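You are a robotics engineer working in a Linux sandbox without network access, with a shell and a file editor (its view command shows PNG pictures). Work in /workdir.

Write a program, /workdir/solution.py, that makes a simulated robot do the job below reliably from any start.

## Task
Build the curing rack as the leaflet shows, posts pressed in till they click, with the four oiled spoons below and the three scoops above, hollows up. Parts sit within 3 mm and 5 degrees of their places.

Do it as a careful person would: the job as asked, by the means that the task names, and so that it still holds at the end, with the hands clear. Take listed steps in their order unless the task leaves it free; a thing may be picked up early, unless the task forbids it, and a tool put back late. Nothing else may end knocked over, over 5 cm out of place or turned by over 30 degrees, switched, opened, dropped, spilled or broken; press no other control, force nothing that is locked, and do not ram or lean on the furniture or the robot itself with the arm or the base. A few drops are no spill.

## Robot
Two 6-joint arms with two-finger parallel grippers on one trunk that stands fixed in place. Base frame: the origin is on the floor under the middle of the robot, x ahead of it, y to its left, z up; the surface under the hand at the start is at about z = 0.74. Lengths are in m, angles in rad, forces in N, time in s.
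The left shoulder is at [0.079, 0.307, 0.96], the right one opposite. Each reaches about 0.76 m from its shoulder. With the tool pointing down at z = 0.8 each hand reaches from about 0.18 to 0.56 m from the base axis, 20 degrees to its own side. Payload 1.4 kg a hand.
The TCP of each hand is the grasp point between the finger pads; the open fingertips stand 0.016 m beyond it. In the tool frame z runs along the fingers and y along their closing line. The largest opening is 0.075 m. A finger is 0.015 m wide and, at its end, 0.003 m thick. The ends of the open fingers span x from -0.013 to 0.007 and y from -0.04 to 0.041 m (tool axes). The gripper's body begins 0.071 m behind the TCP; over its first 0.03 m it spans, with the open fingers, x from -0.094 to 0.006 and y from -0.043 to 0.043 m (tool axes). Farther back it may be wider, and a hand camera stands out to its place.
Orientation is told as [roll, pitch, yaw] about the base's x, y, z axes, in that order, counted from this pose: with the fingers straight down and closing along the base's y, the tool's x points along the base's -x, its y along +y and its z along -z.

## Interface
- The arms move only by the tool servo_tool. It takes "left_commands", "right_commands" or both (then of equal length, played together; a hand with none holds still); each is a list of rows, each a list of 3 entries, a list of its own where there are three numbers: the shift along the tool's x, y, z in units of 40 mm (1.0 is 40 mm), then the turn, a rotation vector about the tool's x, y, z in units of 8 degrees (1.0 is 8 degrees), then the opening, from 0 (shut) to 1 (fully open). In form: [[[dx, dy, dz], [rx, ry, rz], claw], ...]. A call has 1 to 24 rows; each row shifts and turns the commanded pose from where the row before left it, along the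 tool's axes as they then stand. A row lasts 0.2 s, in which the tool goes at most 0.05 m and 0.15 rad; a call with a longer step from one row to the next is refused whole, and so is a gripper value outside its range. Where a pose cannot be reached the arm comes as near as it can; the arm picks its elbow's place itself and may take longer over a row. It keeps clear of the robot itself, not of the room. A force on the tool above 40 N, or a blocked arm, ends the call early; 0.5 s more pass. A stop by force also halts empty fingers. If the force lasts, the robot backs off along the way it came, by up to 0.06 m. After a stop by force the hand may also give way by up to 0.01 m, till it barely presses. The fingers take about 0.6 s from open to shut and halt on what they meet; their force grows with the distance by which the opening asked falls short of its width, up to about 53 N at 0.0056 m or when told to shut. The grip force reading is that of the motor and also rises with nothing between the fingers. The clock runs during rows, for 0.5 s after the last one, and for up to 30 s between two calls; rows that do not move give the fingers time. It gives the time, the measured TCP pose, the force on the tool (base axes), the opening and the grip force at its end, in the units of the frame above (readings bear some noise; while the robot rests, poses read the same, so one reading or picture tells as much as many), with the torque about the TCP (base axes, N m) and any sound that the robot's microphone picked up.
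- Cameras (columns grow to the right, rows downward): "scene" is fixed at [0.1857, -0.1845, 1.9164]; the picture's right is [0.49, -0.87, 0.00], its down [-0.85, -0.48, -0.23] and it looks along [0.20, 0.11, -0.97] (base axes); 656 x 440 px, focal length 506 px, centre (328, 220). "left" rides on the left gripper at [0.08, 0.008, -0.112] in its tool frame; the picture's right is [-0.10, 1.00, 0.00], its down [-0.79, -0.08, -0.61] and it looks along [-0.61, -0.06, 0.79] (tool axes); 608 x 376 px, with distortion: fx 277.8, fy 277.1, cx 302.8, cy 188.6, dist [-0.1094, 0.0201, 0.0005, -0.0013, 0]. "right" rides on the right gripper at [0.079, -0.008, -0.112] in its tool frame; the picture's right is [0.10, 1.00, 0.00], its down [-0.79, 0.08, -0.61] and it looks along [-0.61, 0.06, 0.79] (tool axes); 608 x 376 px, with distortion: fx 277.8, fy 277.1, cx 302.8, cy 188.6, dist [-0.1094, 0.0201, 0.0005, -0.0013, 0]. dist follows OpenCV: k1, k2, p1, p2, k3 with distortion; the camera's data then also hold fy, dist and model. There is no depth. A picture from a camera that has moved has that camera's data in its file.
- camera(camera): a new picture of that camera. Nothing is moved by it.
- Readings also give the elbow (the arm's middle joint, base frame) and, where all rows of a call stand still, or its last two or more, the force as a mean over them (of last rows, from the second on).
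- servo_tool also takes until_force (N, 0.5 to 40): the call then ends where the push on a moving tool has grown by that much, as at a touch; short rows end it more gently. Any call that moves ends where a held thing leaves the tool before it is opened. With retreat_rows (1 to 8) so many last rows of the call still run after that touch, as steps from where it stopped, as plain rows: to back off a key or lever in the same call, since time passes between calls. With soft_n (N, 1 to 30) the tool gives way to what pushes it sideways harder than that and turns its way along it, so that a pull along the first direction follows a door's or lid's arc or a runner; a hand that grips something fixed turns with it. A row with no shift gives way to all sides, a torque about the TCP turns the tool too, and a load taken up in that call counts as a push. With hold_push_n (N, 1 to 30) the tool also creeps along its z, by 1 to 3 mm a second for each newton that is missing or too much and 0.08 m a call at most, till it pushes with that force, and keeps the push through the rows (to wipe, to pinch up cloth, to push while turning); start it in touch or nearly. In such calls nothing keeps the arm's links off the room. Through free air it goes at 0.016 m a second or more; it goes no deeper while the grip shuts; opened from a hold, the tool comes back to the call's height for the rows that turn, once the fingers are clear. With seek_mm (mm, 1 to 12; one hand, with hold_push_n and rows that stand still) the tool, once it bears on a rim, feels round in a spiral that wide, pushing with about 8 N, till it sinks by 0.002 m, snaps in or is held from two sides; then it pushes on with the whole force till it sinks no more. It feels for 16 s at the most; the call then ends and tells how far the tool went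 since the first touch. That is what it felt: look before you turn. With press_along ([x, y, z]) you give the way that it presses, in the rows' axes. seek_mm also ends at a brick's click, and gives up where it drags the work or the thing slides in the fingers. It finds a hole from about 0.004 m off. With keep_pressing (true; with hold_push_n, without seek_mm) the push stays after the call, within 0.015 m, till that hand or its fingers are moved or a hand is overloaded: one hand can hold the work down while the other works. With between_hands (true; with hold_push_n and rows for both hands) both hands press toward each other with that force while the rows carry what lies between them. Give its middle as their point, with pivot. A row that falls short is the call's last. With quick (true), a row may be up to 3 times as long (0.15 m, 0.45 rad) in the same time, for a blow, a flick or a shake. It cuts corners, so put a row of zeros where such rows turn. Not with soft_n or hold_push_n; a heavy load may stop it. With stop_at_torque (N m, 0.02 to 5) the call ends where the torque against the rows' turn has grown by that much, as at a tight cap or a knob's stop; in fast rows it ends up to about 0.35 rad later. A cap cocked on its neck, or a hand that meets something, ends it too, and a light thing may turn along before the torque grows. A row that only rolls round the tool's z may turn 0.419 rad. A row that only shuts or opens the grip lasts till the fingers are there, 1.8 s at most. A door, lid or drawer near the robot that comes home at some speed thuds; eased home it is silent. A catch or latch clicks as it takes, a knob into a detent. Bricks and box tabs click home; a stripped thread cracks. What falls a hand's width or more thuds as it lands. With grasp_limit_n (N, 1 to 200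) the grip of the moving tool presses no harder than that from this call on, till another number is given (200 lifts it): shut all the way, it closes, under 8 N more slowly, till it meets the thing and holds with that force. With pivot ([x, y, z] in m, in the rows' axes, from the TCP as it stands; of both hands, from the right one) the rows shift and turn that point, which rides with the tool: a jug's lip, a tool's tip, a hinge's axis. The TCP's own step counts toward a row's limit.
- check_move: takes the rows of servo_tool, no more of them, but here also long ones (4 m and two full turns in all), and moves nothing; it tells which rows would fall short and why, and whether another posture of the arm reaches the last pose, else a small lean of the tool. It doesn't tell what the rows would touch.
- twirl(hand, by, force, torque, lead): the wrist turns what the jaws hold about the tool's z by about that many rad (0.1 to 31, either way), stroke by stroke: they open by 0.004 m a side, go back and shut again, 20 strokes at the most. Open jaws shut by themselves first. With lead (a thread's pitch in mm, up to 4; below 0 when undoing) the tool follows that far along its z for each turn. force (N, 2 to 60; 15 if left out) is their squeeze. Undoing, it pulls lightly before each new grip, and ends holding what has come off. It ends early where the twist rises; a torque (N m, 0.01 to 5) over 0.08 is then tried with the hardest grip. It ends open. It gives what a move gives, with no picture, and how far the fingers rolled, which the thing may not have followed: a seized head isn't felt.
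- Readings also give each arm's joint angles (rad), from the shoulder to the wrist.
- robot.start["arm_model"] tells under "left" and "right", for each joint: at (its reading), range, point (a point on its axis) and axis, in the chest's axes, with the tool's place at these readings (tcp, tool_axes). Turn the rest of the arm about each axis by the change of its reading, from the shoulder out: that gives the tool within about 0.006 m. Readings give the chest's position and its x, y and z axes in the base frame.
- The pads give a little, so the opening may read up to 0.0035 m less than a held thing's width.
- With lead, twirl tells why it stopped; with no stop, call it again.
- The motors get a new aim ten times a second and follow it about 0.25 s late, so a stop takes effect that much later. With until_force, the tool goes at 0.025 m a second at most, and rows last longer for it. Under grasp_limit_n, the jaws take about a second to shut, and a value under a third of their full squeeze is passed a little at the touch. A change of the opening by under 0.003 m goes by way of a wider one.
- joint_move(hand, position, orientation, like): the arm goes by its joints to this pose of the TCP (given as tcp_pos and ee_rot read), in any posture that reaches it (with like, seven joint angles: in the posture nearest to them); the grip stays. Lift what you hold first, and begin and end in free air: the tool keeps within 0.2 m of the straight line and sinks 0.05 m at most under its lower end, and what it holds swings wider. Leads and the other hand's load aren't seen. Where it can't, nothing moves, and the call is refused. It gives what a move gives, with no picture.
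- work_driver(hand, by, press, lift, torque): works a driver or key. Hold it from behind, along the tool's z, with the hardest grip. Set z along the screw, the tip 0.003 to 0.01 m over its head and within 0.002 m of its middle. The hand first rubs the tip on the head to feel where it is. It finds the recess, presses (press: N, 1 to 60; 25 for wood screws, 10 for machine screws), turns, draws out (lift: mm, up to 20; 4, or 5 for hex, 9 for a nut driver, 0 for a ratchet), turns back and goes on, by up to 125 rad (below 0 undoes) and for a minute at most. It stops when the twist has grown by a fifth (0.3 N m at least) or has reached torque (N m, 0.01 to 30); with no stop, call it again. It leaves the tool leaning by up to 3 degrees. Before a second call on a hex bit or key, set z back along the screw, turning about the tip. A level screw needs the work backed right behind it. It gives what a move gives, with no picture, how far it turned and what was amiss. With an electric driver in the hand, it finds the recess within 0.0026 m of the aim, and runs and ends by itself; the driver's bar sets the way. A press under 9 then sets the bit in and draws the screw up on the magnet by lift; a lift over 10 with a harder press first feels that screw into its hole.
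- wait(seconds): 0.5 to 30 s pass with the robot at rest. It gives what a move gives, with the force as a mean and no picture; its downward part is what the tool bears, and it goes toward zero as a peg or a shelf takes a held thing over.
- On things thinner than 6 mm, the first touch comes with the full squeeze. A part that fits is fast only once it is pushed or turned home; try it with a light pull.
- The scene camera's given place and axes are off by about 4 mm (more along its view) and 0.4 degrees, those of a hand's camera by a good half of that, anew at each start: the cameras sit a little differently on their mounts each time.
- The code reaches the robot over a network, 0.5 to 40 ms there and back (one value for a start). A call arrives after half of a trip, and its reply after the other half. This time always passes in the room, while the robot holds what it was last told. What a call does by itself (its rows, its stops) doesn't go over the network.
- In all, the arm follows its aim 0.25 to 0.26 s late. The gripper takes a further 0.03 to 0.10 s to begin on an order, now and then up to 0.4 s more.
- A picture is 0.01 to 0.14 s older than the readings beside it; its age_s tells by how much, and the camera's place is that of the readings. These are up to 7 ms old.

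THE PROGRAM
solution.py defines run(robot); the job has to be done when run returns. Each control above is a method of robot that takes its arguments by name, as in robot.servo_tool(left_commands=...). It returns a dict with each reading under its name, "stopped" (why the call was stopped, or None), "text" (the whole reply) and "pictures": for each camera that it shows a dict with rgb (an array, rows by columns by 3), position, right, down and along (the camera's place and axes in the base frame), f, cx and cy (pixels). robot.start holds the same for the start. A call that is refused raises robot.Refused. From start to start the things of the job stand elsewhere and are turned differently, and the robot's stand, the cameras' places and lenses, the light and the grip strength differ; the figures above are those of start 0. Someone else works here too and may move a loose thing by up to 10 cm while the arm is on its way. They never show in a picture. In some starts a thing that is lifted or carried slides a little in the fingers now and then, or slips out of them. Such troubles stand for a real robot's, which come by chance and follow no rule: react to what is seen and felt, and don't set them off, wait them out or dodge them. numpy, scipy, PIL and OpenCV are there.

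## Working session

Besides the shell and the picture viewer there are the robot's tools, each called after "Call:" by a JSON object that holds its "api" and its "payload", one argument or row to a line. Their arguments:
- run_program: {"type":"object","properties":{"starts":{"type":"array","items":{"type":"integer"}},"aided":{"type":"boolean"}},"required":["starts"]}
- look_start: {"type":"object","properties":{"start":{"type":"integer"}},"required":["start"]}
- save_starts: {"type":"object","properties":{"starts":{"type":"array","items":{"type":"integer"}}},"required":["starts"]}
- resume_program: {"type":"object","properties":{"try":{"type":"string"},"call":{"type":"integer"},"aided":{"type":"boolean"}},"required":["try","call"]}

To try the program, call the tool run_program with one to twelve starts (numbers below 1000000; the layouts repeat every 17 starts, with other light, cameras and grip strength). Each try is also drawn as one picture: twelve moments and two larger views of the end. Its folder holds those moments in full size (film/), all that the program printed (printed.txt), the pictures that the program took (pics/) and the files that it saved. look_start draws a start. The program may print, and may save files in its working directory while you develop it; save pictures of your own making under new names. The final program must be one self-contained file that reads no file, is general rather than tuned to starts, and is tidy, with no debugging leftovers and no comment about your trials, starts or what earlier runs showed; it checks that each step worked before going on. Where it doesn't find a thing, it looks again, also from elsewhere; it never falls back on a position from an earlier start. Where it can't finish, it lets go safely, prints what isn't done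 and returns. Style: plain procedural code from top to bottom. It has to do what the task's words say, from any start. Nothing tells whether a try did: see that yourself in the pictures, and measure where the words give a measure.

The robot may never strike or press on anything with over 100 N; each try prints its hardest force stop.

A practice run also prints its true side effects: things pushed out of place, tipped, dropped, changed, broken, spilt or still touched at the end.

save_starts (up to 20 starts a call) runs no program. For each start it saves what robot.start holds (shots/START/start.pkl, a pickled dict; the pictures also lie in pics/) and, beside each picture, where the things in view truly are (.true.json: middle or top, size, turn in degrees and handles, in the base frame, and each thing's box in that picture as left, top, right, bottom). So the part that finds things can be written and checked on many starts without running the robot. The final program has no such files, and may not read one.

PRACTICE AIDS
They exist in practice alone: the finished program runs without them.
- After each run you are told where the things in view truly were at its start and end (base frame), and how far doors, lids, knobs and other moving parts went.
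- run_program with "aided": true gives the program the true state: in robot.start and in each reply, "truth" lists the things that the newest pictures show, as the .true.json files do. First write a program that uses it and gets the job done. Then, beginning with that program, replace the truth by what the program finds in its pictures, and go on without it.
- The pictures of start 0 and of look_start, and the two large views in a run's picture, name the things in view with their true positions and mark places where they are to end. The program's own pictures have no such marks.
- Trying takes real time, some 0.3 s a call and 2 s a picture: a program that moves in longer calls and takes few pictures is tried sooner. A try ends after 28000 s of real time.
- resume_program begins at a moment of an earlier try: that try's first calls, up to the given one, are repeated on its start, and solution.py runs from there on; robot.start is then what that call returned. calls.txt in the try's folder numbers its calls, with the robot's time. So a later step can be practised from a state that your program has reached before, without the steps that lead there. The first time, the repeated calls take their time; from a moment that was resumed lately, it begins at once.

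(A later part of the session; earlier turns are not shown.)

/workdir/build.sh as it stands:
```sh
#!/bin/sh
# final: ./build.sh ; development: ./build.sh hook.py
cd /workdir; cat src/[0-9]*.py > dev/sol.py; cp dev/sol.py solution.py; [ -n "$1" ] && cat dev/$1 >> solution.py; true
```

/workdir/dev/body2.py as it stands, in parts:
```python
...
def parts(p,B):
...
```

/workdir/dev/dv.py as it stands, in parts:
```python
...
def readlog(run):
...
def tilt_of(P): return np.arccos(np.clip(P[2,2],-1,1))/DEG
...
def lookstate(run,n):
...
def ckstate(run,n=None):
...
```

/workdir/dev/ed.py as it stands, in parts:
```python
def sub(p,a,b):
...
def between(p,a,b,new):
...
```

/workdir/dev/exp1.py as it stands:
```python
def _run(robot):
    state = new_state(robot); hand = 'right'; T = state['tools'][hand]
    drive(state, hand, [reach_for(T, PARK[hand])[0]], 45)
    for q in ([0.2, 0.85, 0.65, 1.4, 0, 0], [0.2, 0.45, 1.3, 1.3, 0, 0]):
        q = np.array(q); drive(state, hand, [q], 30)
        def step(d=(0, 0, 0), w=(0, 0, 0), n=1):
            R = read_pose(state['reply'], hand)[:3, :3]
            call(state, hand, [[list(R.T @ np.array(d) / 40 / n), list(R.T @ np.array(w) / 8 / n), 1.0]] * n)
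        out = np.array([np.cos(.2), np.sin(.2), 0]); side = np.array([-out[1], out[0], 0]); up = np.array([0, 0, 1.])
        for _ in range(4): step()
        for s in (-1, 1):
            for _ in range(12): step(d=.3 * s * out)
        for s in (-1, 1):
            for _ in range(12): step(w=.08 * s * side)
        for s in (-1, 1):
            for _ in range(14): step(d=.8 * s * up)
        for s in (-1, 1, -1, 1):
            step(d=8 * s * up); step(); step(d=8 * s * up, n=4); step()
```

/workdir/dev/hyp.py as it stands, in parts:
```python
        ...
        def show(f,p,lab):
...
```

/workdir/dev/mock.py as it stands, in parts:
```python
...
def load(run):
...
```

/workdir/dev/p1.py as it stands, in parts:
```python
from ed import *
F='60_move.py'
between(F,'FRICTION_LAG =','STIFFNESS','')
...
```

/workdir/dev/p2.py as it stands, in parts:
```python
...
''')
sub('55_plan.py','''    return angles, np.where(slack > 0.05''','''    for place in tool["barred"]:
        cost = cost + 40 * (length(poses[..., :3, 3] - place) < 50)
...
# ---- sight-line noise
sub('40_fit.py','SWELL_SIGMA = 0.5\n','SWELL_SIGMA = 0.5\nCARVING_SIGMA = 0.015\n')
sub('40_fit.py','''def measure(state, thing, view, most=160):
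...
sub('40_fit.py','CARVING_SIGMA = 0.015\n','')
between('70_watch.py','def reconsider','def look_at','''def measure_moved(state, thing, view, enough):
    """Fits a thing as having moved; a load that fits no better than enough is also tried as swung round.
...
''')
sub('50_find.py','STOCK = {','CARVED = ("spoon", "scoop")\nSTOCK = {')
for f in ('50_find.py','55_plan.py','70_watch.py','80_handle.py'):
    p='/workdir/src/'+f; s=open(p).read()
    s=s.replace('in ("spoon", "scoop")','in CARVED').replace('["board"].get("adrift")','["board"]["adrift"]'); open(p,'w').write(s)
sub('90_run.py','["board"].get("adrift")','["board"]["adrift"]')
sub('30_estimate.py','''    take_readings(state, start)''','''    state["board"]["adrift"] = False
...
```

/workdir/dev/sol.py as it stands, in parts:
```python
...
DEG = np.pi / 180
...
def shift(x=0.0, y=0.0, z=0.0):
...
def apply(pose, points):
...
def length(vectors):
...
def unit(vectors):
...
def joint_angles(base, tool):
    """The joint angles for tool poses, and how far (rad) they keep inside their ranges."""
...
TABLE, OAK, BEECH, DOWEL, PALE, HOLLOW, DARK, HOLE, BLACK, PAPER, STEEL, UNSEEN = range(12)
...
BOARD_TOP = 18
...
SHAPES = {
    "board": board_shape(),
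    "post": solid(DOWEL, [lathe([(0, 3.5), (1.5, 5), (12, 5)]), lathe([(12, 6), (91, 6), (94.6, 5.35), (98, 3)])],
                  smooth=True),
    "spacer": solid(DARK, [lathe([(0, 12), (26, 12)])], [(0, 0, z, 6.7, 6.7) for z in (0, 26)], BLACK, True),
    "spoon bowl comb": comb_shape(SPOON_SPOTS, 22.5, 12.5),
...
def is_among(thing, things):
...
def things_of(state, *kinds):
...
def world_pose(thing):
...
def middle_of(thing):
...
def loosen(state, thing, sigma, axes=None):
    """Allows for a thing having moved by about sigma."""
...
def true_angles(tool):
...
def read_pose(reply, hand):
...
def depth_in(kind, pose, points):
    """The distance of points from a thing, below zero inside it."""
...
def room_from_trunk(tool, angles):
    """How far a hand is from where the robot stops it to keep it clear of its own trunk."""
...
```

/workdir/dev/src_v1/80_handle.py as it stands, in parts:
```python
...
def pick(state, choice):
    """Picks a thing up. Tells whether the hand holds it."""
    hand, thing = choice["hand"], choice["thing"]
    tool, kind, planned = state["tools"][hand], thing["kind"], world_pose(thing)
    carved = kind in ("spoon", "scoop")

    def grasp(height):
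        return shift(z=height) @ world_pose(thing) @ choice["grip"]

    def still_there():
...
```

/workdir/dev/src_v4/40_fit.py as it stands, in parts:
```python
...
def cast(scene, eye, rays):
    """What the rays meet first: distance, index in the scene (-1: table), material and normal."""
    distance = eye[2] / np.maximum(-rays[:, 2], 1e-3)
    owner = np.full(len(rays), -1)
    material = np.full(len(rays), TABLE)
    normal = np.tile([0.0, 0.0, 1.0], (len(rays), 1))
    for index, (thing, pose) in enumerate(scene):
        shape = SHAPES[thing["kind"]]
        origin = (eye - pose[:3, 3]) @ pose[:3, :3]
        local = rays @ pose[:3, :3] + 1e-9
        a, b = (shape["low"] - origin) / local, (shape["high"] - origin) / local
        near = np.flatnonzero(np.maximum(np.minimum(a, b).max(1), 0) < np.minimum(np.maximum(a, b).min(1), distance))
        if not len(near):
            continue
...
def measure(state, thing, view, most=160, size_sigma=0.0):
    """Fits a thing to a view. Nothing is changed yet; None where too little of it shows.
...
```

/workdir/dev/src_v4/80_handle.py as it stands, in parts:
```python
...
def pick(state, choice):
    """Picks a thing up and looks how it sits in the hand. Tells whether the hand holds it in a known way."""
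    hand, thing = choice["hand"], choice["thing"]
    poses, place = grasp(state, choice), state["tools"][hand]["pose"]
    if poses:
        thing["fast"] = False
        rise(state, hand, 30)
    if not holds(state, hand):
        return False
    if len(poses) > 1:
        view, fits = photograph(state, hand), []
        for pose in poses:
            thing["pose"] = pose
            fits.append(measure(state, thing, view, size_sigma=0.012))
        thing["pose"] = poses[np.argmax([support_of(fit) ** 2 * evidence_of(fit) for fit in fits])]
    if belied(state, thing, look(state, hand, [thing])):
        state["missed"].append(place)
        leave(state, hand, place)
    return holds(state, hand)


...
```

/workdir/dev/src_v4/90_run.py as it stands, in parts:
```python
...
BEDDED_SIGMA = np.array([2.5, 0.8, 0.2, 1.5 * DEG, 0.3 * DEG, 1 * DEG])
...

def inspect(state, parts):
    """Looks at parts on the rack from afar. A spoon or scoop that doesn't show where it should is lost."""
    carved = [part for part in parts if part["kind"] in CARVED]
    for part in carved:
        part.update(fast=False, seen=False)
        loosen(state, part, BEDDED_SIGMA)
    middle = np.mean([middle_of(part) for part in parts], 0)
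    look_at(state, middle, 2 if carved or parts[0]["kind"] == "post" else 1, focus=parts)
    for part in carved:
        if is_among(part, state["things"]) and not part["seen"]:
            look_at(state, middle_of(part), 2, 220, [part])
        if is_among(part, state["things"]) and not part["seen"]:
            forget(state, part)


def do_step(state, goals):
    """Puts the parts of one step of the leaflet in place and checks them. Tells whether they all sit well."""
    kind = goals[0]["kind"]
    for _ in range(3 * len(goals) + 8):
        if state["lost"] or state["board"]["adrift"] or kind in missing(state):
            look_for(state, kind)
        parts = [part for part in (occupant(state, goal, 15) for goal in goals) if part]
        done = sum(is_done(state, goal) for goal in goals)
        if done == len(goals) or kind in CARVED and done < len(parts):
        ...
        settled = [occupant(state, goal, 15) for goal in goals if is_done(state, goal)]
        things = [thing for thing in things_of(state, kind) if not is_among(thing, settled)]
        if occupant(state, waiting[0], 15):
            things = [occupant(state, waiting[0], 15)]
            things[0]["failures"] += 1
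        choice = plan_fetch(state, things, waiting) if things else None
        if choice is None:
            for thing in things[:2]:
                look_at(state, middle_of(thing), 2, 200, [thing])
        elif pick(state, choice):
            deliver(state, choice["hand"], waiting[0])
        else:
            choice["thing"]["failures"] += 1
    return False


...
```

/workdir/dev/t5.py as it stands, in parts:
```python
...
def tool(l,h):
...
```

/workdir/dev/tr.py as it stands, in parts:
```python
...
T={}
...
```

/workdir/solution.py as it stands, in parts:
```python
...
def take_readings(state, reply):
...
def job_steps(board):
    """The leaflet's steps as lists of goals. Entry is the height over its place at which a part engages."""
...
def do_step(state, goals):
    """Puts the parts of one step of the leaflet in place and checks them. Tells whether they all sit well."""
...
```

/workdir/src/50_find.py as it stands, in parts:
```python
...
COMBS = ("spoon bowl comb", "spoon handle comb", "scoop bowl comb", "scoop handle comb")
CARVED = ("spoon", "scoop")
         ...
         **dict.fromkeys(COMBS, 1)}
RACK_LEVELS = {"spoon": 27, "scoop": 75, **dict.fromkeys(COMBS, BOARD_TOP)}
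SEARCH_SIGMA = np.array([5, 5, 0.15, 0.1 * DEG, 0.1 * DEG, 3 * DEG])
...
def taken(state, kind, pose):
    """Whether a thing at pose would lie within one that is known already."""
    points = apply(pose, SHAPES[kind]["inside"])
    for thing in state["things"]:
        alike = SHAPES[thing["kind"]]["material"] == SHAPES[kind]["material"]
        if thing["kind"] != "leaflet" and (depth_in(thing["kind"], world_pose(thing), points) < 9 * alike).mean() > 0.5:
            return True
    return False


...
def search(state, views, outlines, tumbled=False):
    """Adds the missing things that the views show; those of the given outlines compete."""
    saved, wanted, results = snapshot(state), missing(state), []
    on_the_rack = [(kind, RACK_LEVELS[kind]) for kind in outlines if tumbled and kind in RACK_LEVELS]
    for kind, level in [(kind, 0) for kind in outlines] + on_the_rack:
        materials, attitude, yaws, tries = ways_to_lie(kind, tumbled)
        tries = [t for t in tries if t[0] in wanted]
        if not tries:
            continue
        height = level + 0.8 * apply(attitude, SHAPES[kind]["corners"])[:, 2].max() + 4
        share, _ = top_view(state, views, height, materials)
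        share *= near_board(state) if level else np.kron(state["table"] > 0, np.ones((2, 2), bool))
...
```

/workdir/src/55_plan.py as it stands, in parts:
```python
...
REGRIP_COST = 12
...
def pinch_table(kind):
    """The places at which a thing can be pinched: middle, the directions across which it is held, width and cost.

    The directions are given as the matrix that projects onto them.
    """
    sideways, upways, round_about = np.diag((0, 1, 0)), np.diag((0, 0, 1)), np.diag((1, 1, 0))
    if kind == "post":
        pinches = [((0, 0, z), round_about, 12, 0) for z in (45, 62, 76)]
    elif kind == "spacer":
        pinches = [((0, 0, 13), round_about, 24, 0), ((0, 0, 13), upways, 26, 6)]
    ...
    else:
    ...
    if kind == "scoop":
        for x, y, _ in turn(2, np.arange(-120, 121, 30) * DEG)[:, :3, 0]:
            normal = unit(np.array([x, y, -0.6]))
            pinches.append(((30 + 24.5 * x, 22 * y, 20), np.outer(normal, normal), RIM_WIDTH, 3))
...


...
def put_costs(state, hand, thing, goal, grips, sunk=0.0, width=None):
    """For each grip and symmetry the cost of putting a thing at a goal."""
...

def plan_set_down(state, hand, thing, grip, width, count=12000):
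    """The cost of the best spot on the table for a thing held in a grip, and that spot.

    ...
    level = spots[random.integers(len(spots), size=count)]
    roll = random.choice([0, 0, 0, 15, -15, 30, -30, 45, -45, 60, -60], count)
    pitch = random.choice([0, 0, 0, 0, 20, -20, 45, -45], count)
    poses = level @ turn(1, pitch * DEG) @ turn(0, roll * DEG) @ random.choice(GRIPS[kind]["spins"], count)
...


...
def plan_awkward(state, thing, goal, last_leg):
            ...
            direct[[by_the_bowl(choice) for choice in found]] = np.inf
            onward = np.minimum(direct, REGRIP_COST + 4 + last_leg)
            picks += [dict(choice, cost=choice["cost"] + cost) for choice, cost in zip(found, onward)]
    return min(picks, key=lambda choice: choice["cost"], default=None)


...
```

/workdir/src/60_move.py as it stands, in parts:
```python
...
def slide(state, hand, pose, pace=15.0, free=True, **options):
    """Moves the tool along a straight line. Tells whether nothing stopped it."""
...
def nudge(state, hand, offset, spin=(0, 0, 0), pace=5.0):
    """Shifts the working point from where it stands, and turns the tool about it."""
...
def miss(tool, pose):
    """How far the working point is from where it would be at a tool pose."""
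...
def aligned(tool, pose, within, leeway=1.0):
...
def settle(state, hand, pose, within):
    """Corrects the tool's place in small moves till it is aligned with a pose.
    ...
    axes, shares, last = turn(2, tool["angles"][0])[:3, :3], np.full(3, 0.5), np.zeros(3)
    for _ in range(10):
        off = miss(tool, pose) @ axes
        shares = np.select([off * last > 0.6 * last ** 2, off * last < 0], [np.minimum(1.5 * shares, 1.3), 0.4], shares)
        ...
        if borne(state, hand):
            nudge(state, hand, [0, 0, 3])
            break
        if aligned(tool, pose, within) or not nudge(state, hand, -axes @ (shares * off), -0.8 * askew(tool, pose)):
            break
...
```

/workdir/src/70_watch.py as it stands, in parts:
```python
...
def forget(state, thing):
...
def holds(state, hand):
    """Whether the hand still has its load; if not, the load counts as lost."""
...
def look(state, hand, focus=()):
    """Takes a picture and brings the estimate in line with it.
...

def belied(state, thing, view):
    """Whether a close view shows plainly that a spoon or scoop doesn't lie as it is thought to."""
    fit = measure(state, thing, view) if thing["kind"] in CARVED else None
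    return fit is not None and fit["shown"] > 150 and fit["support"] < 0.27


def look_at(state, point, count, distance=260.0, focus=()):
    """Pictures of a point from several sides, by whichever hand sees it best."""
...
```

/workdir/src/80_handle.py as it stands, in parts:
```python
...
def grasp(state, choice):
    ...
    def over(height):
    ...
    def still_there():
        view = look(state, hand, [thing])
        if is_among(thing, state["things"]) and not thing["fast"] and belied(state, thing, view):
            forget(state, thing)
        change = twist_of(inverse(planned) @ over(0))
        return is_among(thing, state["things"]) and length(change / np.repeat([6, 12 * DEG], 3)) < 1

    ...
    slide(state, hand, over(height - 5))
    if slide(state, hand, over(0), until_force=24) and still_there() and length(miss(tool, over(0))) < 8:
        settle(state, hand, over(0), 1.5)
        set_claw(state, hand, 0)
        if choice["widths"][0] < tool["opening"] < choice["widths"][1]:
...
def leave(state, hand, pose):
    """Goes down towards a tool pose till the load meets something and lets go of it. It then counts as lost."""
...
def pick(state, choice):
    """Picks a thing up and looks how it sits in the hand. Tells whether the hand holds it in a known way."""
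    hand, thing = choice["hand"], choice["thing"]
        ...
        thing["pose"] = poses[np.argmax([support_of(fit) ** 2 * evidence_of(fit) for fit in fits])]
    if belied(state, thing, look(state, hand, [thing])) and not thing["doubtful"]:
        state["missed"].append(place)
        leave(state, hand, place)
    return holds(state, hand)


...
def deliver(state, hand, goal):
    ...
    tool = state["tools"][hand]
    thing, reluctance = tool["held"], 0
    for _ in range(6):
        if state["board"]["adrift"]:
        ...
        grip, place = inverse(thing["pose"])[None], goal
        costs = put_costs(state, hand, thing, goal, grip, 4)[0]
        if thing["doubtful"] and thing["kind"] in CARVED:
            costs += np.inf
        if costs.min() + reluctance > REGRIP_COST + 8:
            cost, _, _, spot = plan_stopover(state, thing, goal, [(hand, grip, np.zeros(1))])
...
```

View /workdir/v/a.png

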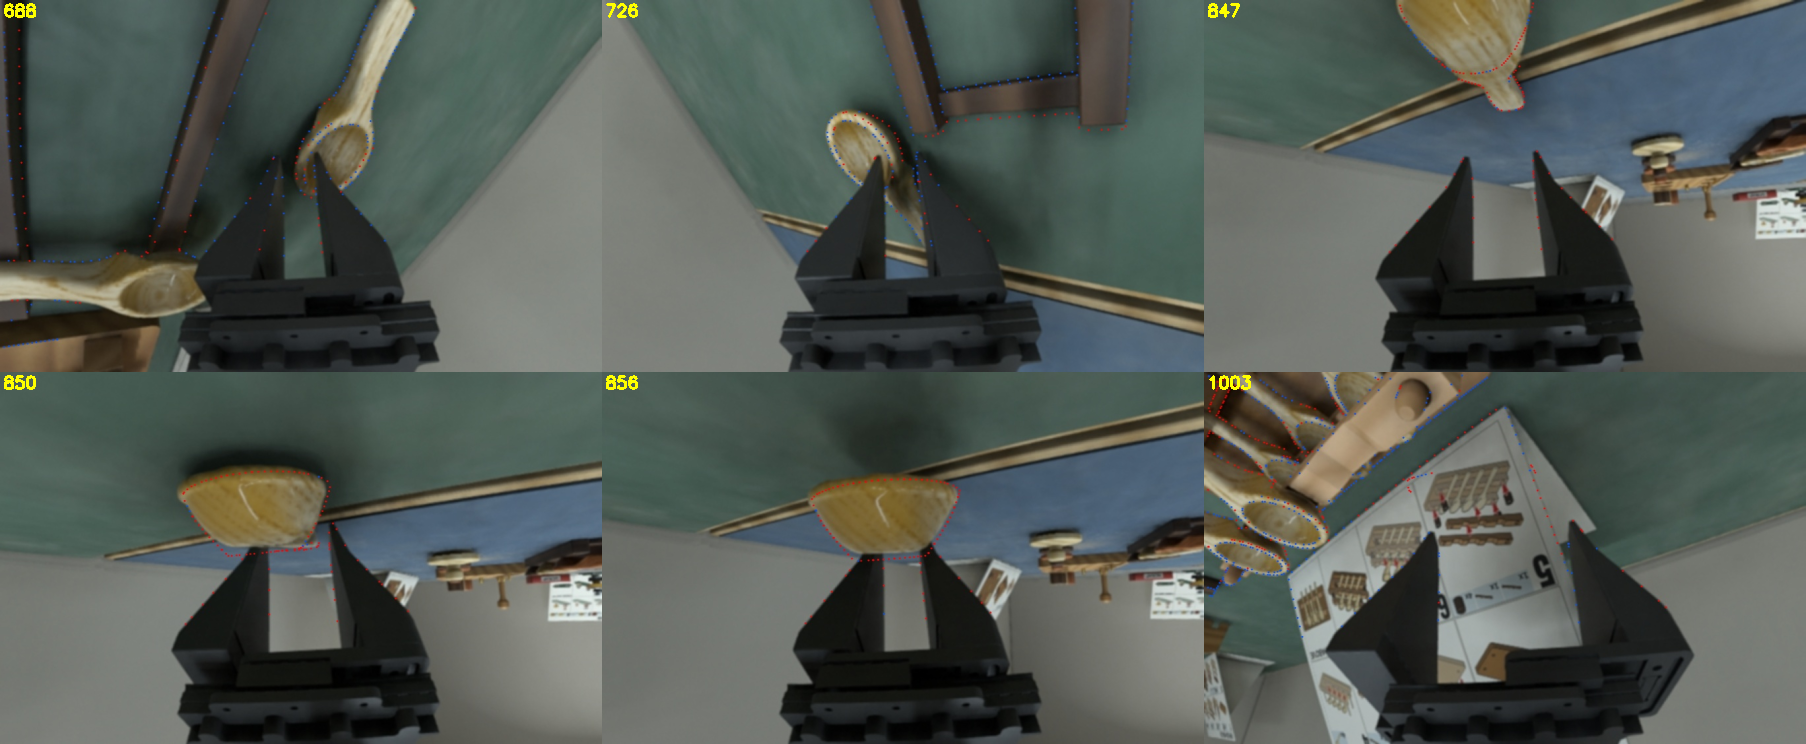

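```bash
cd /workdir/dev; for r in 119 122 123 125 127 128 131 133 134 135; do python3 ov.py 021_start$r | sed -E 's/\| [0-9]+ [a-z]+:[lr][0-9]+ (snap )?\[[0-9. ]+\]F? //g'; done; grep -h -A12 "w 12.0" ../runs/021*/trace.txt | grep -E "PLAN|claw 0|scoop \[" | sed -E 's/ +/ /g' | awk '/PLAN/{sub(/.*tilt/,"tilt");printf "\n%s", $0} /claw/{printf " %s", $NF; f=1} /look/&&f{sub(/.*scoop/,""); printf "%s", $0; f=0}'; echo; cat hook_x.py | head -30; python3 - <<'E'
from dv import *
s=ckstate('021_start120',997); L=things_of(s,'leaflet')[0]
for t in things_of(s,'scoop'): print(middle_of(t),tilt_of(world_pose(t)),np.percentile(depth_in('leaflet',L['pose'],apply(world_pose(t),SHAPES['scoop']['inside'])),[0,50,100]))
E
```

```text
== 021_start119 SURVEY missing [] T[0.5 0.5] ASIDE i (318s) i (366s) i (420s) i (611s) i (792s) i (802s) i (861s) STRAIGHTEN i (962s) | 672 sco:l33s5 FORGET@695:scoop T[0.8 0 ] ID3-> [] | 797 sco:l43s16 [0.6 1.5] i i (1284s)
== 021_start122 SURVEY missing [] i (305s) i (364s) i (412s) i (593s) i (753s) i (764s) i (815s) STRAIGHTEN i (896s) i (1080s)
== 021_start123 SURVEY missing [] | 96 pos:r18 !pick i (358s) i (417s) i (476s) | 327 spo:l1 T[1.1 0.6] | 352 spo:r10 FORGET@357:spacer [0.7 1 ] ID3-> [] i (746s) i (912s) i (923s) i (987s) i (1041s) | 736 sco:l1 T[1 0.9] | 789 sco:l10 T[0.5 0.3] | 863 sco:l28s3 FORGET@892:scoop T[1.8 0 ] ID3-> [] i i i (1451s)
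== 021_start125 SURVEY missing [] i (346s) i (426s) i (489s) | 321 spo:l0 T[2.2 0.1] i (707s) i (886s) i (896s) i (964s) i (1026s) | 702 sco:l41s6 FORGET@731:scoop T[0.7 0 ] ID3-> [] | 743 sco:l25s8 FORGET@770:scoop T[1 0.] ID3-> [] i (1341s)
== 021_start127 SURVEY missing [] i (323s) i (386s) | 246 spohancom:r10 FORGET@251:scoop [0.2 0.1]F ID3-> [] i (462s) | 295 spo:l1 T[0.9 0.1] i (689s) i (864s) i (873s) i (943s) i (1001s) | 678 sco:l29s4 FORGET@705:scoop T[0.9 0 ] ID3-> [] | 715 sco:l18s1 FORGET@740:scoop T[1.3 0 ] ASIDE ID3-> [] i i (1347s)
== 021_start128 SURVEY missing [] i (321s) i (390s) STRAIGHTEN i (488s) i (676s) STRAIGHTEN STRAIGHTEN i (912s) i (923s) i (989s) STRAIGHTEN i (1076s) i (1234s)
== 021_start131 SURVEY missing [] i (317s) i (389s) i (439s) | 294 spo:l45 T[0.8 0.4] i | 459 spo:r13s12 [2.3 0.5] i i (808s) i (977s) i (986s) i (1051s) STRAIGHTEN i (1139s) | 798 sco:l33 T[1.5 0.6] | 880 sco:l8 T[0.9 1.4] | 944 sco:l25s5 FORGET@968:scoop T[0.7 0 ] ID3-> [] i (1486s)
== 021_start133 SURVEY missing [] i (318s) i (412s) i (474s) | 320 spo:l11 T[2.2 0.6] | 344 spo:r3s19 [1.4 0.8] i i (758s) i (933s) i (944s) STRAIGHTEN i (1064s) STRAIGHTEN i (1159s) | 804 sco:l31s3 FORGET@831:scoop T[3.8 0 ] ID3-> [] i (1376s)
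== 021_start134 SURVEY missing [] i (330s) STRAIGHTEN i (433s) i (516s) | 435 spo:l5 T[2.4 3.5] i (724s) i (904s) i (921s) i (990s) STRAIGHTEN i (1080s) | 743 sco:l44 !pick | 752 sco:l41s1 FORGET@776:scoop T[1.1 0 ] ID3-> [] | 786 sco:l10 !pick | 862 sco:l1s5 FORGET@887:scoop T[1.4 0 ] ID3-> [] i (1473s)
== 021_start135 SURVEY missing [] | 69 pos:r30 !pick i (334s) i (392s) STRAIGHTEN i (496s) | 369 spo:l28 !pick i (708s) i (879s) i (890s) i (952s) i (1001s) | 699 sco:l29s5 FORGET@723:scoop T[1.4 0 ] ID3-> [] | 772 sco:l54s17 FORGET@798:scoop T[2.1 0 ] ASIDE ID3-> [] | 808 sco:l27s6 FORGET@816:scoop !pick ID3-> [] i i (1396s)

tilt 33 pinch [51.2 11. 20. ] w 12.0 cost 21.9 skew 5 roll 26 5.2 [ 0.5 5.7 -5.7 -4.9 -8.2 -6.2]
tilt 26 pinch [ 42.2 -19.1 20. ] w 12.0 cost 21.7 skew 6 roll 25 5.9 [-0.1 -3.9 -1.9 -9.9 1.5 3. ]
tilt 32 pinch [ 17.8 -19.1 20. ] w 12.0 cost 21.8 skew 2 roll -32 0.0
tilt 28 pinch [ 42.2 -19.1 20. ] w 12.0 cost 21.9 skew 3 roll 27 [-0.2 -0.3 -0. -0. -0. -0. ] 6.3 [-1.1 -3.8 -4.7 -9.1 -1.2 1.6]
tilt 41 pinch [54.5 0. 20. ] w 12.0 cost 22.6 skew 6 roll 31 6.1 [ 3.6 -0.8 -5.4 -8.4 -7.6 3.4]
tilt 25 pinch [ 42.2 -19.1 20. ] w 12.0 cost 22.1 skew 8 roll 20 6.2 [ 3. 2.4 0. -7.4 1.9 -5.5]
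tilt 29 pinch [ 30. -22. 20.] w 12.0 cost 22.1 skew 4 roll 26 5.7 [-2.5 0.5 1.3 -1. 4.1 -2. ]
tilt 18 pinch [54.5 0. 20. ] w 12.0 cost 22.0 skew 1 roll 16 6.2 [ 4.3 1.7 -5.6 -3. -8.3 -0.6]
tilt 25 pinch [ 30. -22. 20.] w 12.0 cost 22.3 skew 5 roll -25 4.5 [-0.6 -1. -1.8 -0.9 0.4 3.3]
tilt 13 pinch [51.2 11. 20. ] w 12.0 cost 21.4 skew 2 roll -6 8.9 [ 3.8 -2.9 -6.8 -2.7 -6.9 0.8]
tilt 31 pinch [54.5 0. 20. ] w 12.0 cost 22.1 skew 3 roll -28 6.2 [ 3.3 -1.4 -9.5 -0. -9.3 -1.4]
tilt 41 pinch [51.2 11. 20. ] w 12.0 cost 22.2 skew 1 roll 31 6.9 [ 0.2 2.6 -2.4 -1.8 -4. -0.1]
tilt 1 pinch [ 51.2 -11. 20. ] w 12.0 cost 21.2 skew 5 roll 1 6.7 [ -1.3 -3.9 -4.3 -14.8 0.1 2.3]
tilt 29 pinch [ 51.2 -11. 20. ] w 12.0 cost 21.8 skew 5 roll 1 6.8 [ -0.2 -11.5 -7.6 -4.5 -7. 9.3]
tilt 54 pinch [ 51.2 -11. 20. ] w 12.0 cost 26.6 skew 17 roll 14 7.1 [ 4.9 4.2 -2.7 -7.6 -3.6 -2.5]
tilt 27 pinch [17.8 19.1 20. ] w 12.0 cost 21.8 skew 6 roll 24 0.0


# ---- development only
import pickle as _pk, time as _tm, sys as _sys, os as _os, traceback as _tb
np.set_printoptions(precision=1, suppress=True, linewidth=200)
_N = dict(calls=0, looks=0, f=None, t=0)
def _say(*a): print(f"[{_N['calls']} {_N['t']:.0f}s]", *a, file=_N['f'], flush=True)
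class _Rec:
    def __init__(s, r):
        s.r = r; s.start = r.start; s.Refused = r.Refused; s.f = open('log.pkl', 'wb'); s.put('start', {}, r.start)
    def put(s, name, kw, rep):
        rep = dict(rep); rep.pop('text', None) if name == 'camera' else None
        rep['pictures'] = {c: dict(p, rgb=cv2.imencode('.png', p['rgb'], [cv2.IMWRITE_PNG_COMPRESSION, 1])[1]) for c, p in rep.get('pictures', {}).items()}
        _pk.dump((name, kw, rep), s.f); s.f.flush()
    def __getattr__(s, name):
        def f(**kw):
            rep = getattr(s.r, name)(**kw); s.put(name, kw, rep); _N['calls'] += 1; _N['t'] = rep.get('time', _N['t'])
            if rep.get('stopped'): _say('   STOPPED', rep['stopped'])
            for l in rep.get('text', '').split('\n'):
                if any(w in l.lower() for w in ('sound', 'click', 'heard', 'thud', 'short')): _say('   TEXT', l[:200])
            return rep
        return f
def _dump(state, fn, *more):
    _pk.dump((dict(state, robot=None, reply={k: v for k, v in state['reply'].items() if k != 'pictures'}, **({} if fn.startswith('ck') else dict(field=None, table=None, heights=None))),) + more, open(fn, 'wb'))
def _tw(P): t = twist_of(P); return np.r_[t[:3], t[3:] / DEG]
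def _wrap(name):
    def deco(g):
        f = globals()[name]; globals()[name] = lambda *a, **k: g(f, *a, **k)
    return deco
@_wrap('look')
[457.49  21.82  90.47] 0.19461993468440356 [ 83.3  110.58 173.73]
[457.17 -43.82  90.05] 0.9116978636931331 [ 84.62 111.91 175.16]
[585.17  91.83  17.57] 47.47859610204809 [-40.16 -23.9    2.1 ]
```

```bash
cd /workdir/dev; python3 tr.py 021_start120 767 783;  python3 - <<'E'
from dv import *
s,h,f=lookstate('021_start120',774); T=s['tools'][h]
print(T['angles'],room_from_trunk(T,true_angles(T)[None])); print(T['pose'])
for i,(n,kw,r) in enumerate(readlog('021_start120')):
    if 772<=i<=783 and n!='camera':
        P=read_pose(r,'right'); a=joint_angles(T['base'],P)[0]
        print(i,P[:3,3],a,room_from_trunk(T,(a+T['errors'][:6])[None]),r['right_wrist_force'],np.sum([x[0] for x in kw['right_commands']],0)*40@P[:3,:3].T,[l for l in r['text'].split('\n') if ':' not in l[:24]])
E
python3 tr.py 021_start123 96 112 | head -14; python3 tr.py 021_start135 69 85 | head -12;  python3 tr.py 021_start135 369 385 | head -12; python3 tr.py 021_start134 743 752; python3 tr.py 021_start134 786 800 | head -12
```

```text
767  look right tool [-0.3 0.4 0.1 -0.1 -0.1 -0.2] scoop [-1.2 0.7 0 -0.3 -0.1 -1.5] board [0.3 0 0 0 0 0] 
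767  put True scoop table [254.8 -309.9 0] off [0.6 1.5]  
767 PLAN scoop [66 9.5 80] right at [255.7 -288.2 17.8] tilt 20 pinch [-18 0 6] w 29.0 cost 2.0 skew 0 roll -0 
770  travel right [255.9 -288.1 50.2] True err [1.4 0.6 -1.5] 
771  look right tool [-0.5 -0.9 0.4 0.2 -0.1 0] scoop [-0.4 -0.3 -0.2 0.1 0.1 0] 
772  slide [255.5 -287.8 45] err [0.1 -1.4 0.1] [0 -0.3 0.3] F [-0.6 0.3 2.6] 
773  slide [255.4 -287.8 17.6] err [-2.3 -0.6 -0.2] [0.4 -0.4 -0.1] F [-3 -1.9 10.6] 
774  look right tool [-0.4 -0.3 0.1 0.1 -0.1 0] scoop [-0.1 0 -0.1 0.1 0 0] 
780  settle [-2.6 -1.1 -0.1] -> [7.7 1.3 1.2] [-0.5 -1 0.2] n 6 e2.61 
781  claw 0 -> 20.9 
782  slide [264.1 -286 21.7] err [10.5 2.2 -1.9] [-1.8 0.4 0.7] F [-0.1 -1.4 -0.3] 
783  STOPPED stopped in row 6 (right hand): the held thing left the tool; the commanded pose is now the measured one 
783  slide [264.1 -286 52.9] err [14.3 2.8 -3.1] [-2.4 0.5 1.1] F [-1.6 -0.4 -0.3] 
783  FORGET scoop [279 -306.2 30.8] 
783  pick False 
[0.13 0.22 2.63 0.41 0.34 1.77] [8.76]
[[   0.02    1.     -0.02  253.1 ]
 [   0.94   -0.03   -0.35 -288.39]
 [  -0.35   -0.01   -0.94   17.43]
 [   0.      0.      0.      1.  ]]
772 [ 248.4 -291.    43.8] [0.13 0.09 2.6  0.56 0.34 1.77] [13.55] [-0.6, 0.3, 2.6] [-0.95  0.42 -3.47] ["right joints allow a turn about the tool's z of: [0.175, -3.665]"]
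773 [ 245.2 -290.4   16.2] [0.13 0.22 2.63 0.41 0.34 1.77] [9.93] [-3.0, -1.9, 10.6] [ -1.26   1.22 -27.4 ] ["right joints allow a turn about the tool's z of: [0.175, -1.047]"]
775 [ 245.4 -290.1   16.3] [0.14 0.22 2.63 0.42 0.34 1.77] [10.52] [-1.9, -2.9, 9.6] [ 1.36  0.52 -0.01] ["right joints allow a turn about the tool's z of: [0.175, -3.665]"]
776 [ 245.6 -290.    16.5] [0.14 0.22 2.62 0.42 0.34 1.77] [11.04] [-4.9, -3.3, 8.0] [ 1.86  0.42 -0.06] ["right joints allow a turn about the tool's z of: [0.175, -3.84]"]
777 [ 246.1 -290.1   16.9] [0.14 0.23 2.61 0.44 0.34 1.77] [12.71] [-4.9, -1.7, 11.5] [ 2.5   0.52 -0.23] ["right joints allow a turn about the tool's z of: [0.175, -3.84]"]
778 [ 246.  -290.1   16.6] [0.14 0.22 2.62 0.42 0.34 1.77] [11.3] [0.5, 0.0, 9.8] [ 2.16  0.67 -0.72] ["right joints allow a turn about the tool's z of: [0.175, -3.84]"]
779 [ 246.2 -289.9   16.5] [0.14 0.22 2.62 0.42 0.34 1.77] [11.8] [-5.2, -2.7, 13.5] [ 2.22  0.72 -0.54] ["right joints allow a turn about the tool's z of: [0.175, -3.84]"]
780 [ 255.4 -288.4   17.2] [0.14 0.22 2.61 0.4  0.35 1.77] [17.81] [1.0, -1.5, -3.7] [0.16 0.03 2.99] ["right joints allow a turn about the tool's z of: [0.175, -3.84]"]
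781 [ 256.5 -288.    17.1] [0.14 0.22 2.61 0.4  0.35 1.78] [18.55] [-1.3, -2.9, 0.9] [0. 0. 0.] ["right joints allow a turn about the tool's z of: [0.175, -4.014]"]
782 [ 267.1 -286.    17.9] [0.14 0.22 2.6  0.37 0.35 1.78] [25.95] [-0.1, -1.4, -0.3] [10.3   1.95  0.62] ["right joints allow a turn about the tool's z of: [0.175, -4.189]"]
783 [ 271.2 -285.6   47.6] [0.14 0.1  2.56 0.52 0.35 1.78] [31.82] [-1.6, -0.4, -0.3] [ 0.67  0.16 31.13] ["right joints allow a turn about the tool's z of: [0.175, -4.189]", 'stopped in row 6 (right hand): the held thing left the tool; the commanded pose is now the measured one']
96  look right tool [1.4 -0.1 0.5 0 0.2 -0.1] post [-0.1 -0.1 0 -0.2 0.5 0] board [0.6 0.4 0 0 0 0] 
96  put True post board [-122 39 6] off [0.4 0.6] fast 
96 PLAN post [-122 -39 6] right at [539.3 -500.8 73.8] tilt 18 pinch [0 0 62] w 18.0 cost 2.3 skew 0 roll -3 
98  travel right [540 -497.2 133.7] True err [-0.8 -0.4 2] 
99  look right tool [0.8 -1.3 0.8 0.1 0.2 0.3] post [0 -0.2 0 -0.2 0 0] 
100  slide [540.2 -497.5 128.8] err [-2.5 2.9 0.8] [-0.2 0.9 -0.3] F [13.1 -5.1 0.3] 
101  slide [539.6 -500.8 73.9] err [1.9 0.5 6.9] [-0.2 -0.6 -0.2] F [-0.6 0.9 3.3] 
102  look right tool [-0.4 0.5 -0.9 -0.1 -0.1 0.1] post [-0.1 0 -0.1 -0.1 0 0] 
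103  slide [541.8 -499.8 84.7] err [0.2 1 -1.7] [0 -0.3 -0.1] F [7.4 -3 -2.6] 
104  slide [541.8 -499.8 143.3] err [2.8 -1 -2.5] [0 -0.9 0] F [2.9 -1.2 -2.8] 
104  pick False 
104 PLAN post [-122 -39 6] right at [540.4 -500.2 87.8] tilt 18 pinch [0 0 76] w 18.0 cost 3.2 skew 0 roll -4 
106  travel right [540.9 -497.2 134.5] True err [-2.8 0.5 -0.1] 
107  look right tool [0 -1.7 -0.2 0.1 0 0.2] post [0 0 0 -0.1 0 0] 
69  look right tool [2.2 0.3 0.6 0 0.2 -0.3] post [0 0.1 0.1 1 -0.6 0] board [0.5 0.6 0 0 0 0] 
69  put True post board [-122 39 6] off [0.9 1.2] fast 
69 PLAN post [-122 -39 6] right at [556.1 -514.1 87.4] tilt 30 pinch [0 0 76] w 18.0 cost 2.5 skew 0 roll -0 
71  travel right [556.1 -514 134.2] True err [-0.9 -0.2 0.8] 
72  look right tool [0.6 -2.4 0.7 0.2 0.1 0.3] post [-0.1 0 0.3 0.1 0.2 0] 
73  slide [556.6 -514 129.7] err [1.3 2.3 0.3] [-0.1 -0.3 -0.3] F [10 -4.6 -0.1] 
74  slide [556.6 -514.1 87.8] err [0.7 0 6.9] [-0.3 -0.7 -0.3] F [-0.8 0.1 2.6] 
75  look right tool [-1.3 0.4 -1.3 -0.1 -0.2 0.1] post [-0.1 0 -0.2 -0.1 0 0] 
76  slide [557.9 -513.9 99.6] err [1.8 -0.1 0.3] [0.1 -0.4 -0.1] F [9 -3.9 -2.4] 
77  slide [557.9 -513.9 144.5] err [3.2 -1.1 -0.6] [0.1 -0.8 -0.2] F [0.7 0.5 -3.4] 
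77  pick False 
77 PLAN post [-122 -39 6] right at [557.7 -513.8 87.7] tilt 30 pinch [0 0 76] w 18.0 cost 3.5 skew 0 roll -0 
369  look left tool [1.8 -1 0.3 0.2 0.1 0.1] spoon [0.1 -1 0 0.7 0.7 -0.1] board [-0.2 0 0 0 0 0] 
369  put True spoon board [75 -17.5 32] off [0.6 1]  
369 PLAN spoon [25 -17.5 32] left at [424.6 257.1 31.7] tilt 28 pinch [5 0 6] w 26.0 cost 1.1 skew 0 roll -8 
371  travel left [424.9 261.7 62.9] True err [2.1 0.4 2.8] 
372  look left tool [0.3 -0.7 0.3 0.1 0 0.1] spoon [-3.7 2.6 -2.9 7.6 -2 -3] 
372  pick False 
372 PLAN spoon [25 -17.5 32] left at [388.6 198 27.5] tilt 30 pinch [5 0 6] w 26.0 cost 1.3 skew 0 roll -1 
374  travel left [388.6 198.3 56.1] True err [0.5 0.3 0.2] 
375  look left tool [0.8 0.3 0 0.1 0.1 -0.1] spoon [0 -0.3 0 0 0 0.1] 
376  slide [388.5 198 51.1] err [1.1 0 1.8] [-0.3 -0.3 0.1] F [-4.3 1.4 1.8] 
377  slide [388.4 197.7 27.5] err [0.2 -0.7 0.2] [-0.2 -0.2 0.1] F [-3.9 1.6 1.8] 
378  look left tool [0 0.6 -0.3 -0.1 0 0] spoon [0 -0.1 0 0 0 0] 
743  look left tool [-0.2 0 0.1 0 0 0] scoop handle comb [0.4 0 0.2 0 -0.1 0] 
743  inspect None 
743 STEP scoop handle comb True [0.8 0.2] 
743 PLAN scoop [66 9.5 80] left at [592 642.7 16.7] tilt 44 pinch [-26 0 6] w 29.0 cost 19.1 skew 0 roll 1 
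746  travel left [592.2 642.1 51.7] True err [0.7 0.9 -4] 
747  look left tool [-0.6 0.5 -0.2 -0.1 0 0] scoop [0 0.3 0 0.2 0 0.1] 
748  slide [592.4 642.1 46.6] err [-1.6 -0.9 -3.7] [0 0.5 0.3] F [10.3 5 -2.2] 
749  slide [592.1 642.6 16.7] err [2 0.5 8.1] [0.1 -0.6 -0.5] F [1.3 1.5 2.9] 
750  look left tool [-0.9 -0.4 -0.4 0 -0.1 -0.1] scoop [-0.2 0.1 -0.1 0.2 0.1 0.1] 
751  slide [594.7 643.2 28.7] err [0.9 0.5 -0.1] [-0.1 -0.5 -0.4] F [6.6 3 -4.4] 
752  slide [594.7 643.2 66.8] err [4.8 1.8 0.8] [0.1 -1.1 -0.6] F [1 1.9 -4.2] 
752  pick False 
752 PLAN scoop [66 9.5 80] left at [562.7 576.3 26.2] tilt 41 pinch [51.2 11 20] w 12.0 cost 22.2 skew 1 roll 31 
786  look left tool [-0.2 0.2 0.7 -0.1 0 -0.1] 
786 IDENTIFY 3 ['scoop'] -> [] 
786 PLAN scoop [66 9.5 80] left at [402.5 -55.8 17.4] tilt 10 pinch [-26 0 6] w 29.0 cost 2.2 skew 0 roll 0 
788  travel left [402.5 -55.8 49.9] True err [-2.8 3.7 -4.8] 
789  look left tool [-0.6 -1.2 1 0.3 0 0] scoop [0.4 -0.3 0.1 0.1 0 0] 
790  slide [402 -55.7 45] err [0.1 0.5 -0.1] [-0.1 0 0.1] F [7.6 -8.7 -1.3] 
791  slide [402 -55.8 17.4] err [2.4 -1.9 5.9] [-0.6 0.2 0.2] F [-2.8 4.1 2.5] 
792  look left tool [-1 0.9 -1.3 -0.2 0 0.1] scoop [-0.1 0 0 0 0 0] 
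793  slide [404.2 -58.8 27.8] err [3.7 -3.1 2.4] [-0.8 0.2 0.1] F [-1.6 1 -0.5] 
794  slide [404.2 -58.8 59] err [2.5 -2.1 -2] [-0.4 0.1 0.1] F [4.3 -4.3 -2.6] 
794  pick False 
794 PLAN scoop [66 9.5 80] left at [400.3 -56.7 16.6] tilt 0 pinch [-26 0 6] w 29.0 cost 9.2 skew 0 roll 0 
```

```bash
cd /workdir/dev; python3 - <<'E'
from ed import *
sub('55_plan.py','np.arange(-120, 121, 30) * DEG)[:, :3, 0]','np.arange(-90, 91, 30) * DEG)[:, :3, 0]')
sub('55_plan.py','unit(np.array([x, y, -0.6]))','unit(np.array([x, y, -0.44]))')
sub('55_plan.py','''            onward = np.minimum(direct, REGRIP_COST + 4 + last_leg)
''','''            righting = np.maximum(np.arccos(-grips[:, 2, 2].clip(-1, 1)) / DEG - 60, 0) * (thing["kind"] != "post")
            onward = np.minimum(direct, REGRIP_COST + 4 + last_leg + (righting / 20) ** 2)
''')
sub('55_plan.py','''    roll = random.choice([0, 0, 0, 15, -15, 30, -30, 45, -45, 60, -60], count)
''','''    roll = random.choice([0, 0, 15, 30, 45, 60, 75, 90, 135, 180], count) * random.choice([-1, 1], count)
''')
sub('55_plan.py','width, count=12000)','width, count=16000)')
sub('50_find.py','''        alike = SHAPES[thing["kind"]]["material"] == SHAPES[kind]["material"]
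        if thing["kind"] != "leaflet" and (depth_in(thing["kind"], world_pose(thing), points) < 9 * alike).mean() > 0.5:
''','''        alike = SHAPES[thing["kind"]]["material"] == SHAPES[kind]["material"]
        margin = -12 if thing["kind"] == "leaflet" else 9 * alike
        if (depth_in(thing["kind"], world_pose(thing), points) < margin).mean() > 0.5:
''')
sub('50_find.py','RACK_LEVELS = {"spoon": 27, "scoop": 75, **dict.fromkeys(COMBS, BOARD_TOP)}','RACK_LEVELS = {"spoon": [27], "scoop": [75], **dict.fromkeys(COMBS, [BOARD_TOP, 66])}')
sub('50_find.py','[(kind, RACK_LEVELS[kind]) for kind in outlines if tumbled and kind in RACK_LEVELS]','[(kind, level) for kind in outlines for level in RACK_LEVELS.get(kind, []) if tumbled]')
sub('40_fit.py','''    material = np.full(len(rays), TABLE)
''','''    material = np.where(distance < 900, TABLE, UNSEEN)
''')
sub('60_move.py','''    for _ in range(10):
        off = miss''','''    for _ in range(12):
        off = miss''')
sub('60_move.py','''            nudge(state, hand, [0, 0, 3])
            break
        if aligned''','''            pose = shift(z=1.5) @ pose
            nudge(state, hand, [0, 0, 3])
        elif aligned''')
between('70_watch.py','def belied','def look_at','''def belied(state, thing, view):
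    """Whether a close view shows plainly that a thing doesn't lie as it is thought to. Posts show too faintly."""
    fit = measure(state, thing, view) if thing["kind"] != "post" else None
    return fit is not None and fit["shown"] > 150 and fit["support"] < 0.27


''')
sub('80_handle.py','''    if slide(state, hand, over(0), until_force=24) and still_there() and length(miss(tool, over(0))) < 8:
        settle(state, hand, over(0), 1.5)
''','''    arrived = slide(state, hand, over(0), until_force=24) and still_there() and aligned(tool, over(0), 2, 4)
    if arrived:
        settle(state, hand, over(0), 1.5)
    if arrived and length(miss(tool, over(0))) < 5:
''')
sub('80_handle.py','''    if belied(state, thing, look(state, hand, [thing])) and not thing["doubtful"]:
        state["missed"].append(place)
        leave(state, hand, place)
    return holds(state, hand)
''','''    if belied(state, thing, look(state, hand, [thing])):
        state["missed"].append(place)
        thing["doubtful"] = True
    return holds(state, hand)
''')
sub('80_handle.py','Tells whether the hand holds it in a known way.','Tells whether the hand holds it.')
sub('80_handle.py','''    thing, reluctance = tool["held"], 0
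''','''    thing, badly_held, reluctance = tool["held"], tool["held"]["doubtful"], 0
''')
sub('80_handle.py','''        costs = put_costs(state, hand, thing, goal, grip, 4)[0]
        if thing["doubtful"] and thing["kind"] in CARVED:
            costs += np.inf
''','''        costs = put_costs(state, hand, thing, goal, grip, 4)[0] + (np.inf if badly_held else 0)
''')
sub('80_handle.py','''belied(state, thing, view):
            forget(state, thing)
''','''belied(state, thing, view):
            state["missed"].append(planned)
            forget(state, thing)
''')
between('90_run.py','def inspect','def do_step','''def confirm(state, thing):
    """Looks at a thing from close by. If it doesn't show where it should, it is lost."""
    thing["seen"] = False
    look_at(state, middle_of(thing), 2, 210, [thing])
    if is_among(thing, state["things"]) and not thing["seen"]:
        forget(state, thing)


def inspect(state, parts):
    """Looks at parts on the rack from afar, and closer at a comb, spoon or scoop that didn't show."""
    kind = parts[0]["kind"]
    for part in parts:
        part["seen"] = False
        if kind in CARVED:
            part["fast"] = False
            loosen(state, part, BEDDED_SIGMA)
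    middle = np.mean([middle_of(part) for part in parts], 0)
    look_at(state, middle, 2 if kind in CARVED + ("post",) else 1, focus=parts)
    for part in parts:
        if kind in CARVED + COMBS and is_among(part, state["things"]) and not part["seen"]:
            confirm(state, part)


''')
sub('90_run.py','''                look_at(state, middle_of(thing), 2, 200, [thing])
''','''                confirm(state, thing)
''')
E
grep -n "seen" ../src/*.py
```

```text
../src/30_estimate.py:25:                 failures=0, fast=False, seen=False, doubtful=False, tumbled=kind == "post" and parent is None)
../src/40_fit.py:184:    seen = np.stack([profile[:, :-8], profile[:, 8:]])
../src/40_fit.py:186:    light = (seen.sum(-1, keepdims=True) + 6) / (expected.sum(-1, keepdims=True) + 6)
../src/40_fit.py:187:    hues = (log_colour(seen) - log_colour(expected * light))[..., 1:] / LOOKS[edges["materials"], 2, None, 1:]
../src/40_fit.py:277:    seen = log_colour(sample(view["rgb"], pixels[None, shown])[0])
../src/40_fit.py:281:    alike = length((seen - own) / spread) < length((seen - other) / spread)
../src/50_find.py:69:    found, seen = np.zeros((2,) + MAP_SHAPE, np.float32)
../src/50_find.py:73:        seen += weight
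../src/50_find.py:74:    return found / (seen + 0.01), seen
../src/50_find.py:357:    share, seen = top_view(state, views, 0, (TABLE,))
../src/50_find.py:358:    green = cv2.morphologyEx(((share > 0.7) & (seen > 0.02)).astype(np.uint8), cv2.MORPH_OPEN, np.ones((5, 5)))
../src/70_watch.py:83:        thing["seen"] = True
../src/70_watch.py:91:            thing["seen"] |= evidence_of(stayed) > 40
../src/90_run.py:27:    thing["seen"] = False
../src/90_run.py:29:    if is_among(thing, state["things"]) and not thing["seen"]:
../src/90_run.py:37:        part["seen"] = False
../src/90_run.py:44:        if kind in CARVED + COMBS and is_among(part, state["things"]) and not part["seen"]:
```

```bash
cd /workdir/dev; cat > hook_res.py <<'E'
def _run(robot):
    state = _pk.load(open('/workdir/runs/RUN/ckNUM.pkl', 'rb'))[0]; state['robot'] = robot; take_readings(state, robot.start); state['surveys'] = 0
    steps = job_steps(state['board'])[STEP:]
    print([do_step(state, g) for g in steps])
E
cat > res.sh <<'E'
#!/bin/sh
# res.sh RUN CALL STEP
cd /workdir; ./build.sh hook.py; sed "s/RUN/$1/; s/NUM/$2/; s/STEP/$3/" dev/hook_res.py >> solution.py
E
chmod +x res.sh; cd ..; ./build.sh; cd dev;  (python3 mock.py 006_start35 006_start38 & python3 mock.py 007_start48 007_start50; wait); sed -n 838,845p ../runs/021_start120/calls.txt | cut -c1-120; ./res.sh 021_start120 842 7
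```

```text
48 25s sim 752s [412.  47.] [] | pos:r8 pos:r4 pos:r0 pos:r0 spo:l3 spo:r0 spo:l15 > spo:r1 spo:l0 spo:l0 spo:l18s30 spa:l1 spa:l0 spa:r1 spa:l1 sco:r1 sco:r0 sco:l22s8 > R sco:l2 sco:l3 sco:l3 OK
35 25s sim 781s [451.  19.] [] | pos:r8 pos:r4 pos:r0 pos:r0 spo:r6 spo:r0 spo:l15 > spo:r4 spo:l0 spo:l0 spo:l1 spa:l0 spa:l0 spa:r0 spa:r0 sco:r1 sco:r0 sco:l22s4 > R sco:r3 sco:l22s2 > R sco:l16 > sco:l2 sco:l1 OK
38 22s sim 813s [488. -44.] [] | pos:r7 pos:r2 pos:r1 pos:r0 spo:r3 spo:r0 spo:l15 > spo:r1 spo:l2 spo:l1 spo:l1 spa:l1 spa:l0 spa:r1 spa:r0 sco:r3 sco:r0 sco:l14 > sco:r2 sco:l22s3 > R sco:l18 > sco:r2 sco:l2 OK
50 30s sim 778s [474. -59.] [] | pos:r6 pos:r3 pos:r1 pos:r0 spo:r2 spo:r0 spo:l5 spo:l1 spo:l1 spo:l1 spa:l1 spa:l0 spa:r0 spa:r0 sco:r1 sco:r0 sco:l22s1 > R sco:r2 sco:l24s5 > R sco:l22s5 > R sco:r2 sco:l2 OK
838 1205.5 s camera
839 1207.0 s servo_tool
840 1208.3 s servo_tool
841 1210.2 s servo_tool
842 1210.2 s camera
843 1216.3 s servo_tool
844 1217.6 s servo_tool
845 1221.5 s servo_tool
```

Call:
{"api": "resume_program", "payload": {
  "try": "021_start120",
  "call": 842,
  "aided": true
}}

```text
start 120: the program ran to its end; ended at 1417 s after 127 calls; force stops 0; side effects: none; picture: runs/022_start120/film.png
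truly, at the start (base frame, m): drip board middle [0.446, 0.019, 0.749], turned 89.0 degrees; spacer middle [0.248, 0.139, 0.753], turned 26.0 degrees; spacer middle [0.301, 0.068, 0.753], turned -133.0 degrees; spacer middle [0.279, -0.064, 0.753], turned -4.0 degrees; spacer middle [0.306, 0.008, 0.753], turned 15.0 degrees; spoon handle comb middle [0.452, -0.328, 0.751], turned -8.0 degrees; spoon bowl comb middle [0.351, -0.183, 0.751], turned -4.0 degrees; oiled spoon middle [0.317, 0.484, 0.755], turned -162.0 degrees; oiled spoon middle [0.304, 0.372, 0.76], turned 2.0 degrees; oiled spoon middle [0.311, 0.302, 0.76], turned -3.0 degrees; oiled spoon middle [0.307, 0.233, 0.76], turned -3.0 degrees; scoop handle comb middle [0.356, -0.247, 0.751], turned 4.0 degrees; scoop bowl comb middle [0.39, -0.511, 0.751], turned -10.0 degrees; oiled scoop middle [0.559, 0.486, 0.75], turned -78.0 degrees; oiled scoop middle [0.593, 0.342, 0.75], turned -89.0 degrees; oiled scoop middle [0.487, 0.225, 0.764], turned -1.0 degrees
truly, at the end (base frame, m): drip board middle [0.447, 0.019, 0.749], turned 89.0 degrees; spacer middle [0.405, -0.103, 0.793], turned -89.0 degrees; spacer middle [0.483, -0.104, 0.793], turned 39.0 degrees; spoon handle comb middle [0.408, 0.02, 0.769], turned 89.0 degrees; spoon bowl comb middle [0.486, 0.019, 0.769], turned 89.0 degrees; oiled spoon middle [0.428, -0.055, 0.778], turned -1.0 degrees; oiled spoon middle [0.43, 0.045, 0.778], turned -1.0 degrees; oiled spoon middle [0.428, -0.004, 0.778], turned -1.0 degrees; oiled spoon middle [0.431, 0.095, 0.778], turned -1.0 degrees; scoop handle comb middle [0.408, 0.019, 0.817], turned 89.0 degrees; scoop bowl comb middle [0.486, 0.02, 0.817], turned 89.0 degrees; oiled scoop middle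 [0.457, 0.02, 0.83], turned -2.0 degrees; oiled scoop middle [0.454, -0.046, 0.83], turned -2.0 degrees; oiled scoop middle [0.458, 0.086, 0.83], turned -1.0 degrees; rack post middle [0.488, 0.141, 0.795], turned -122.0 degrees; rack post middle [0.405, -0.102, 0.795], turned -106.0 degrees
[True]
cpu 20 calls 127 looks 35
```

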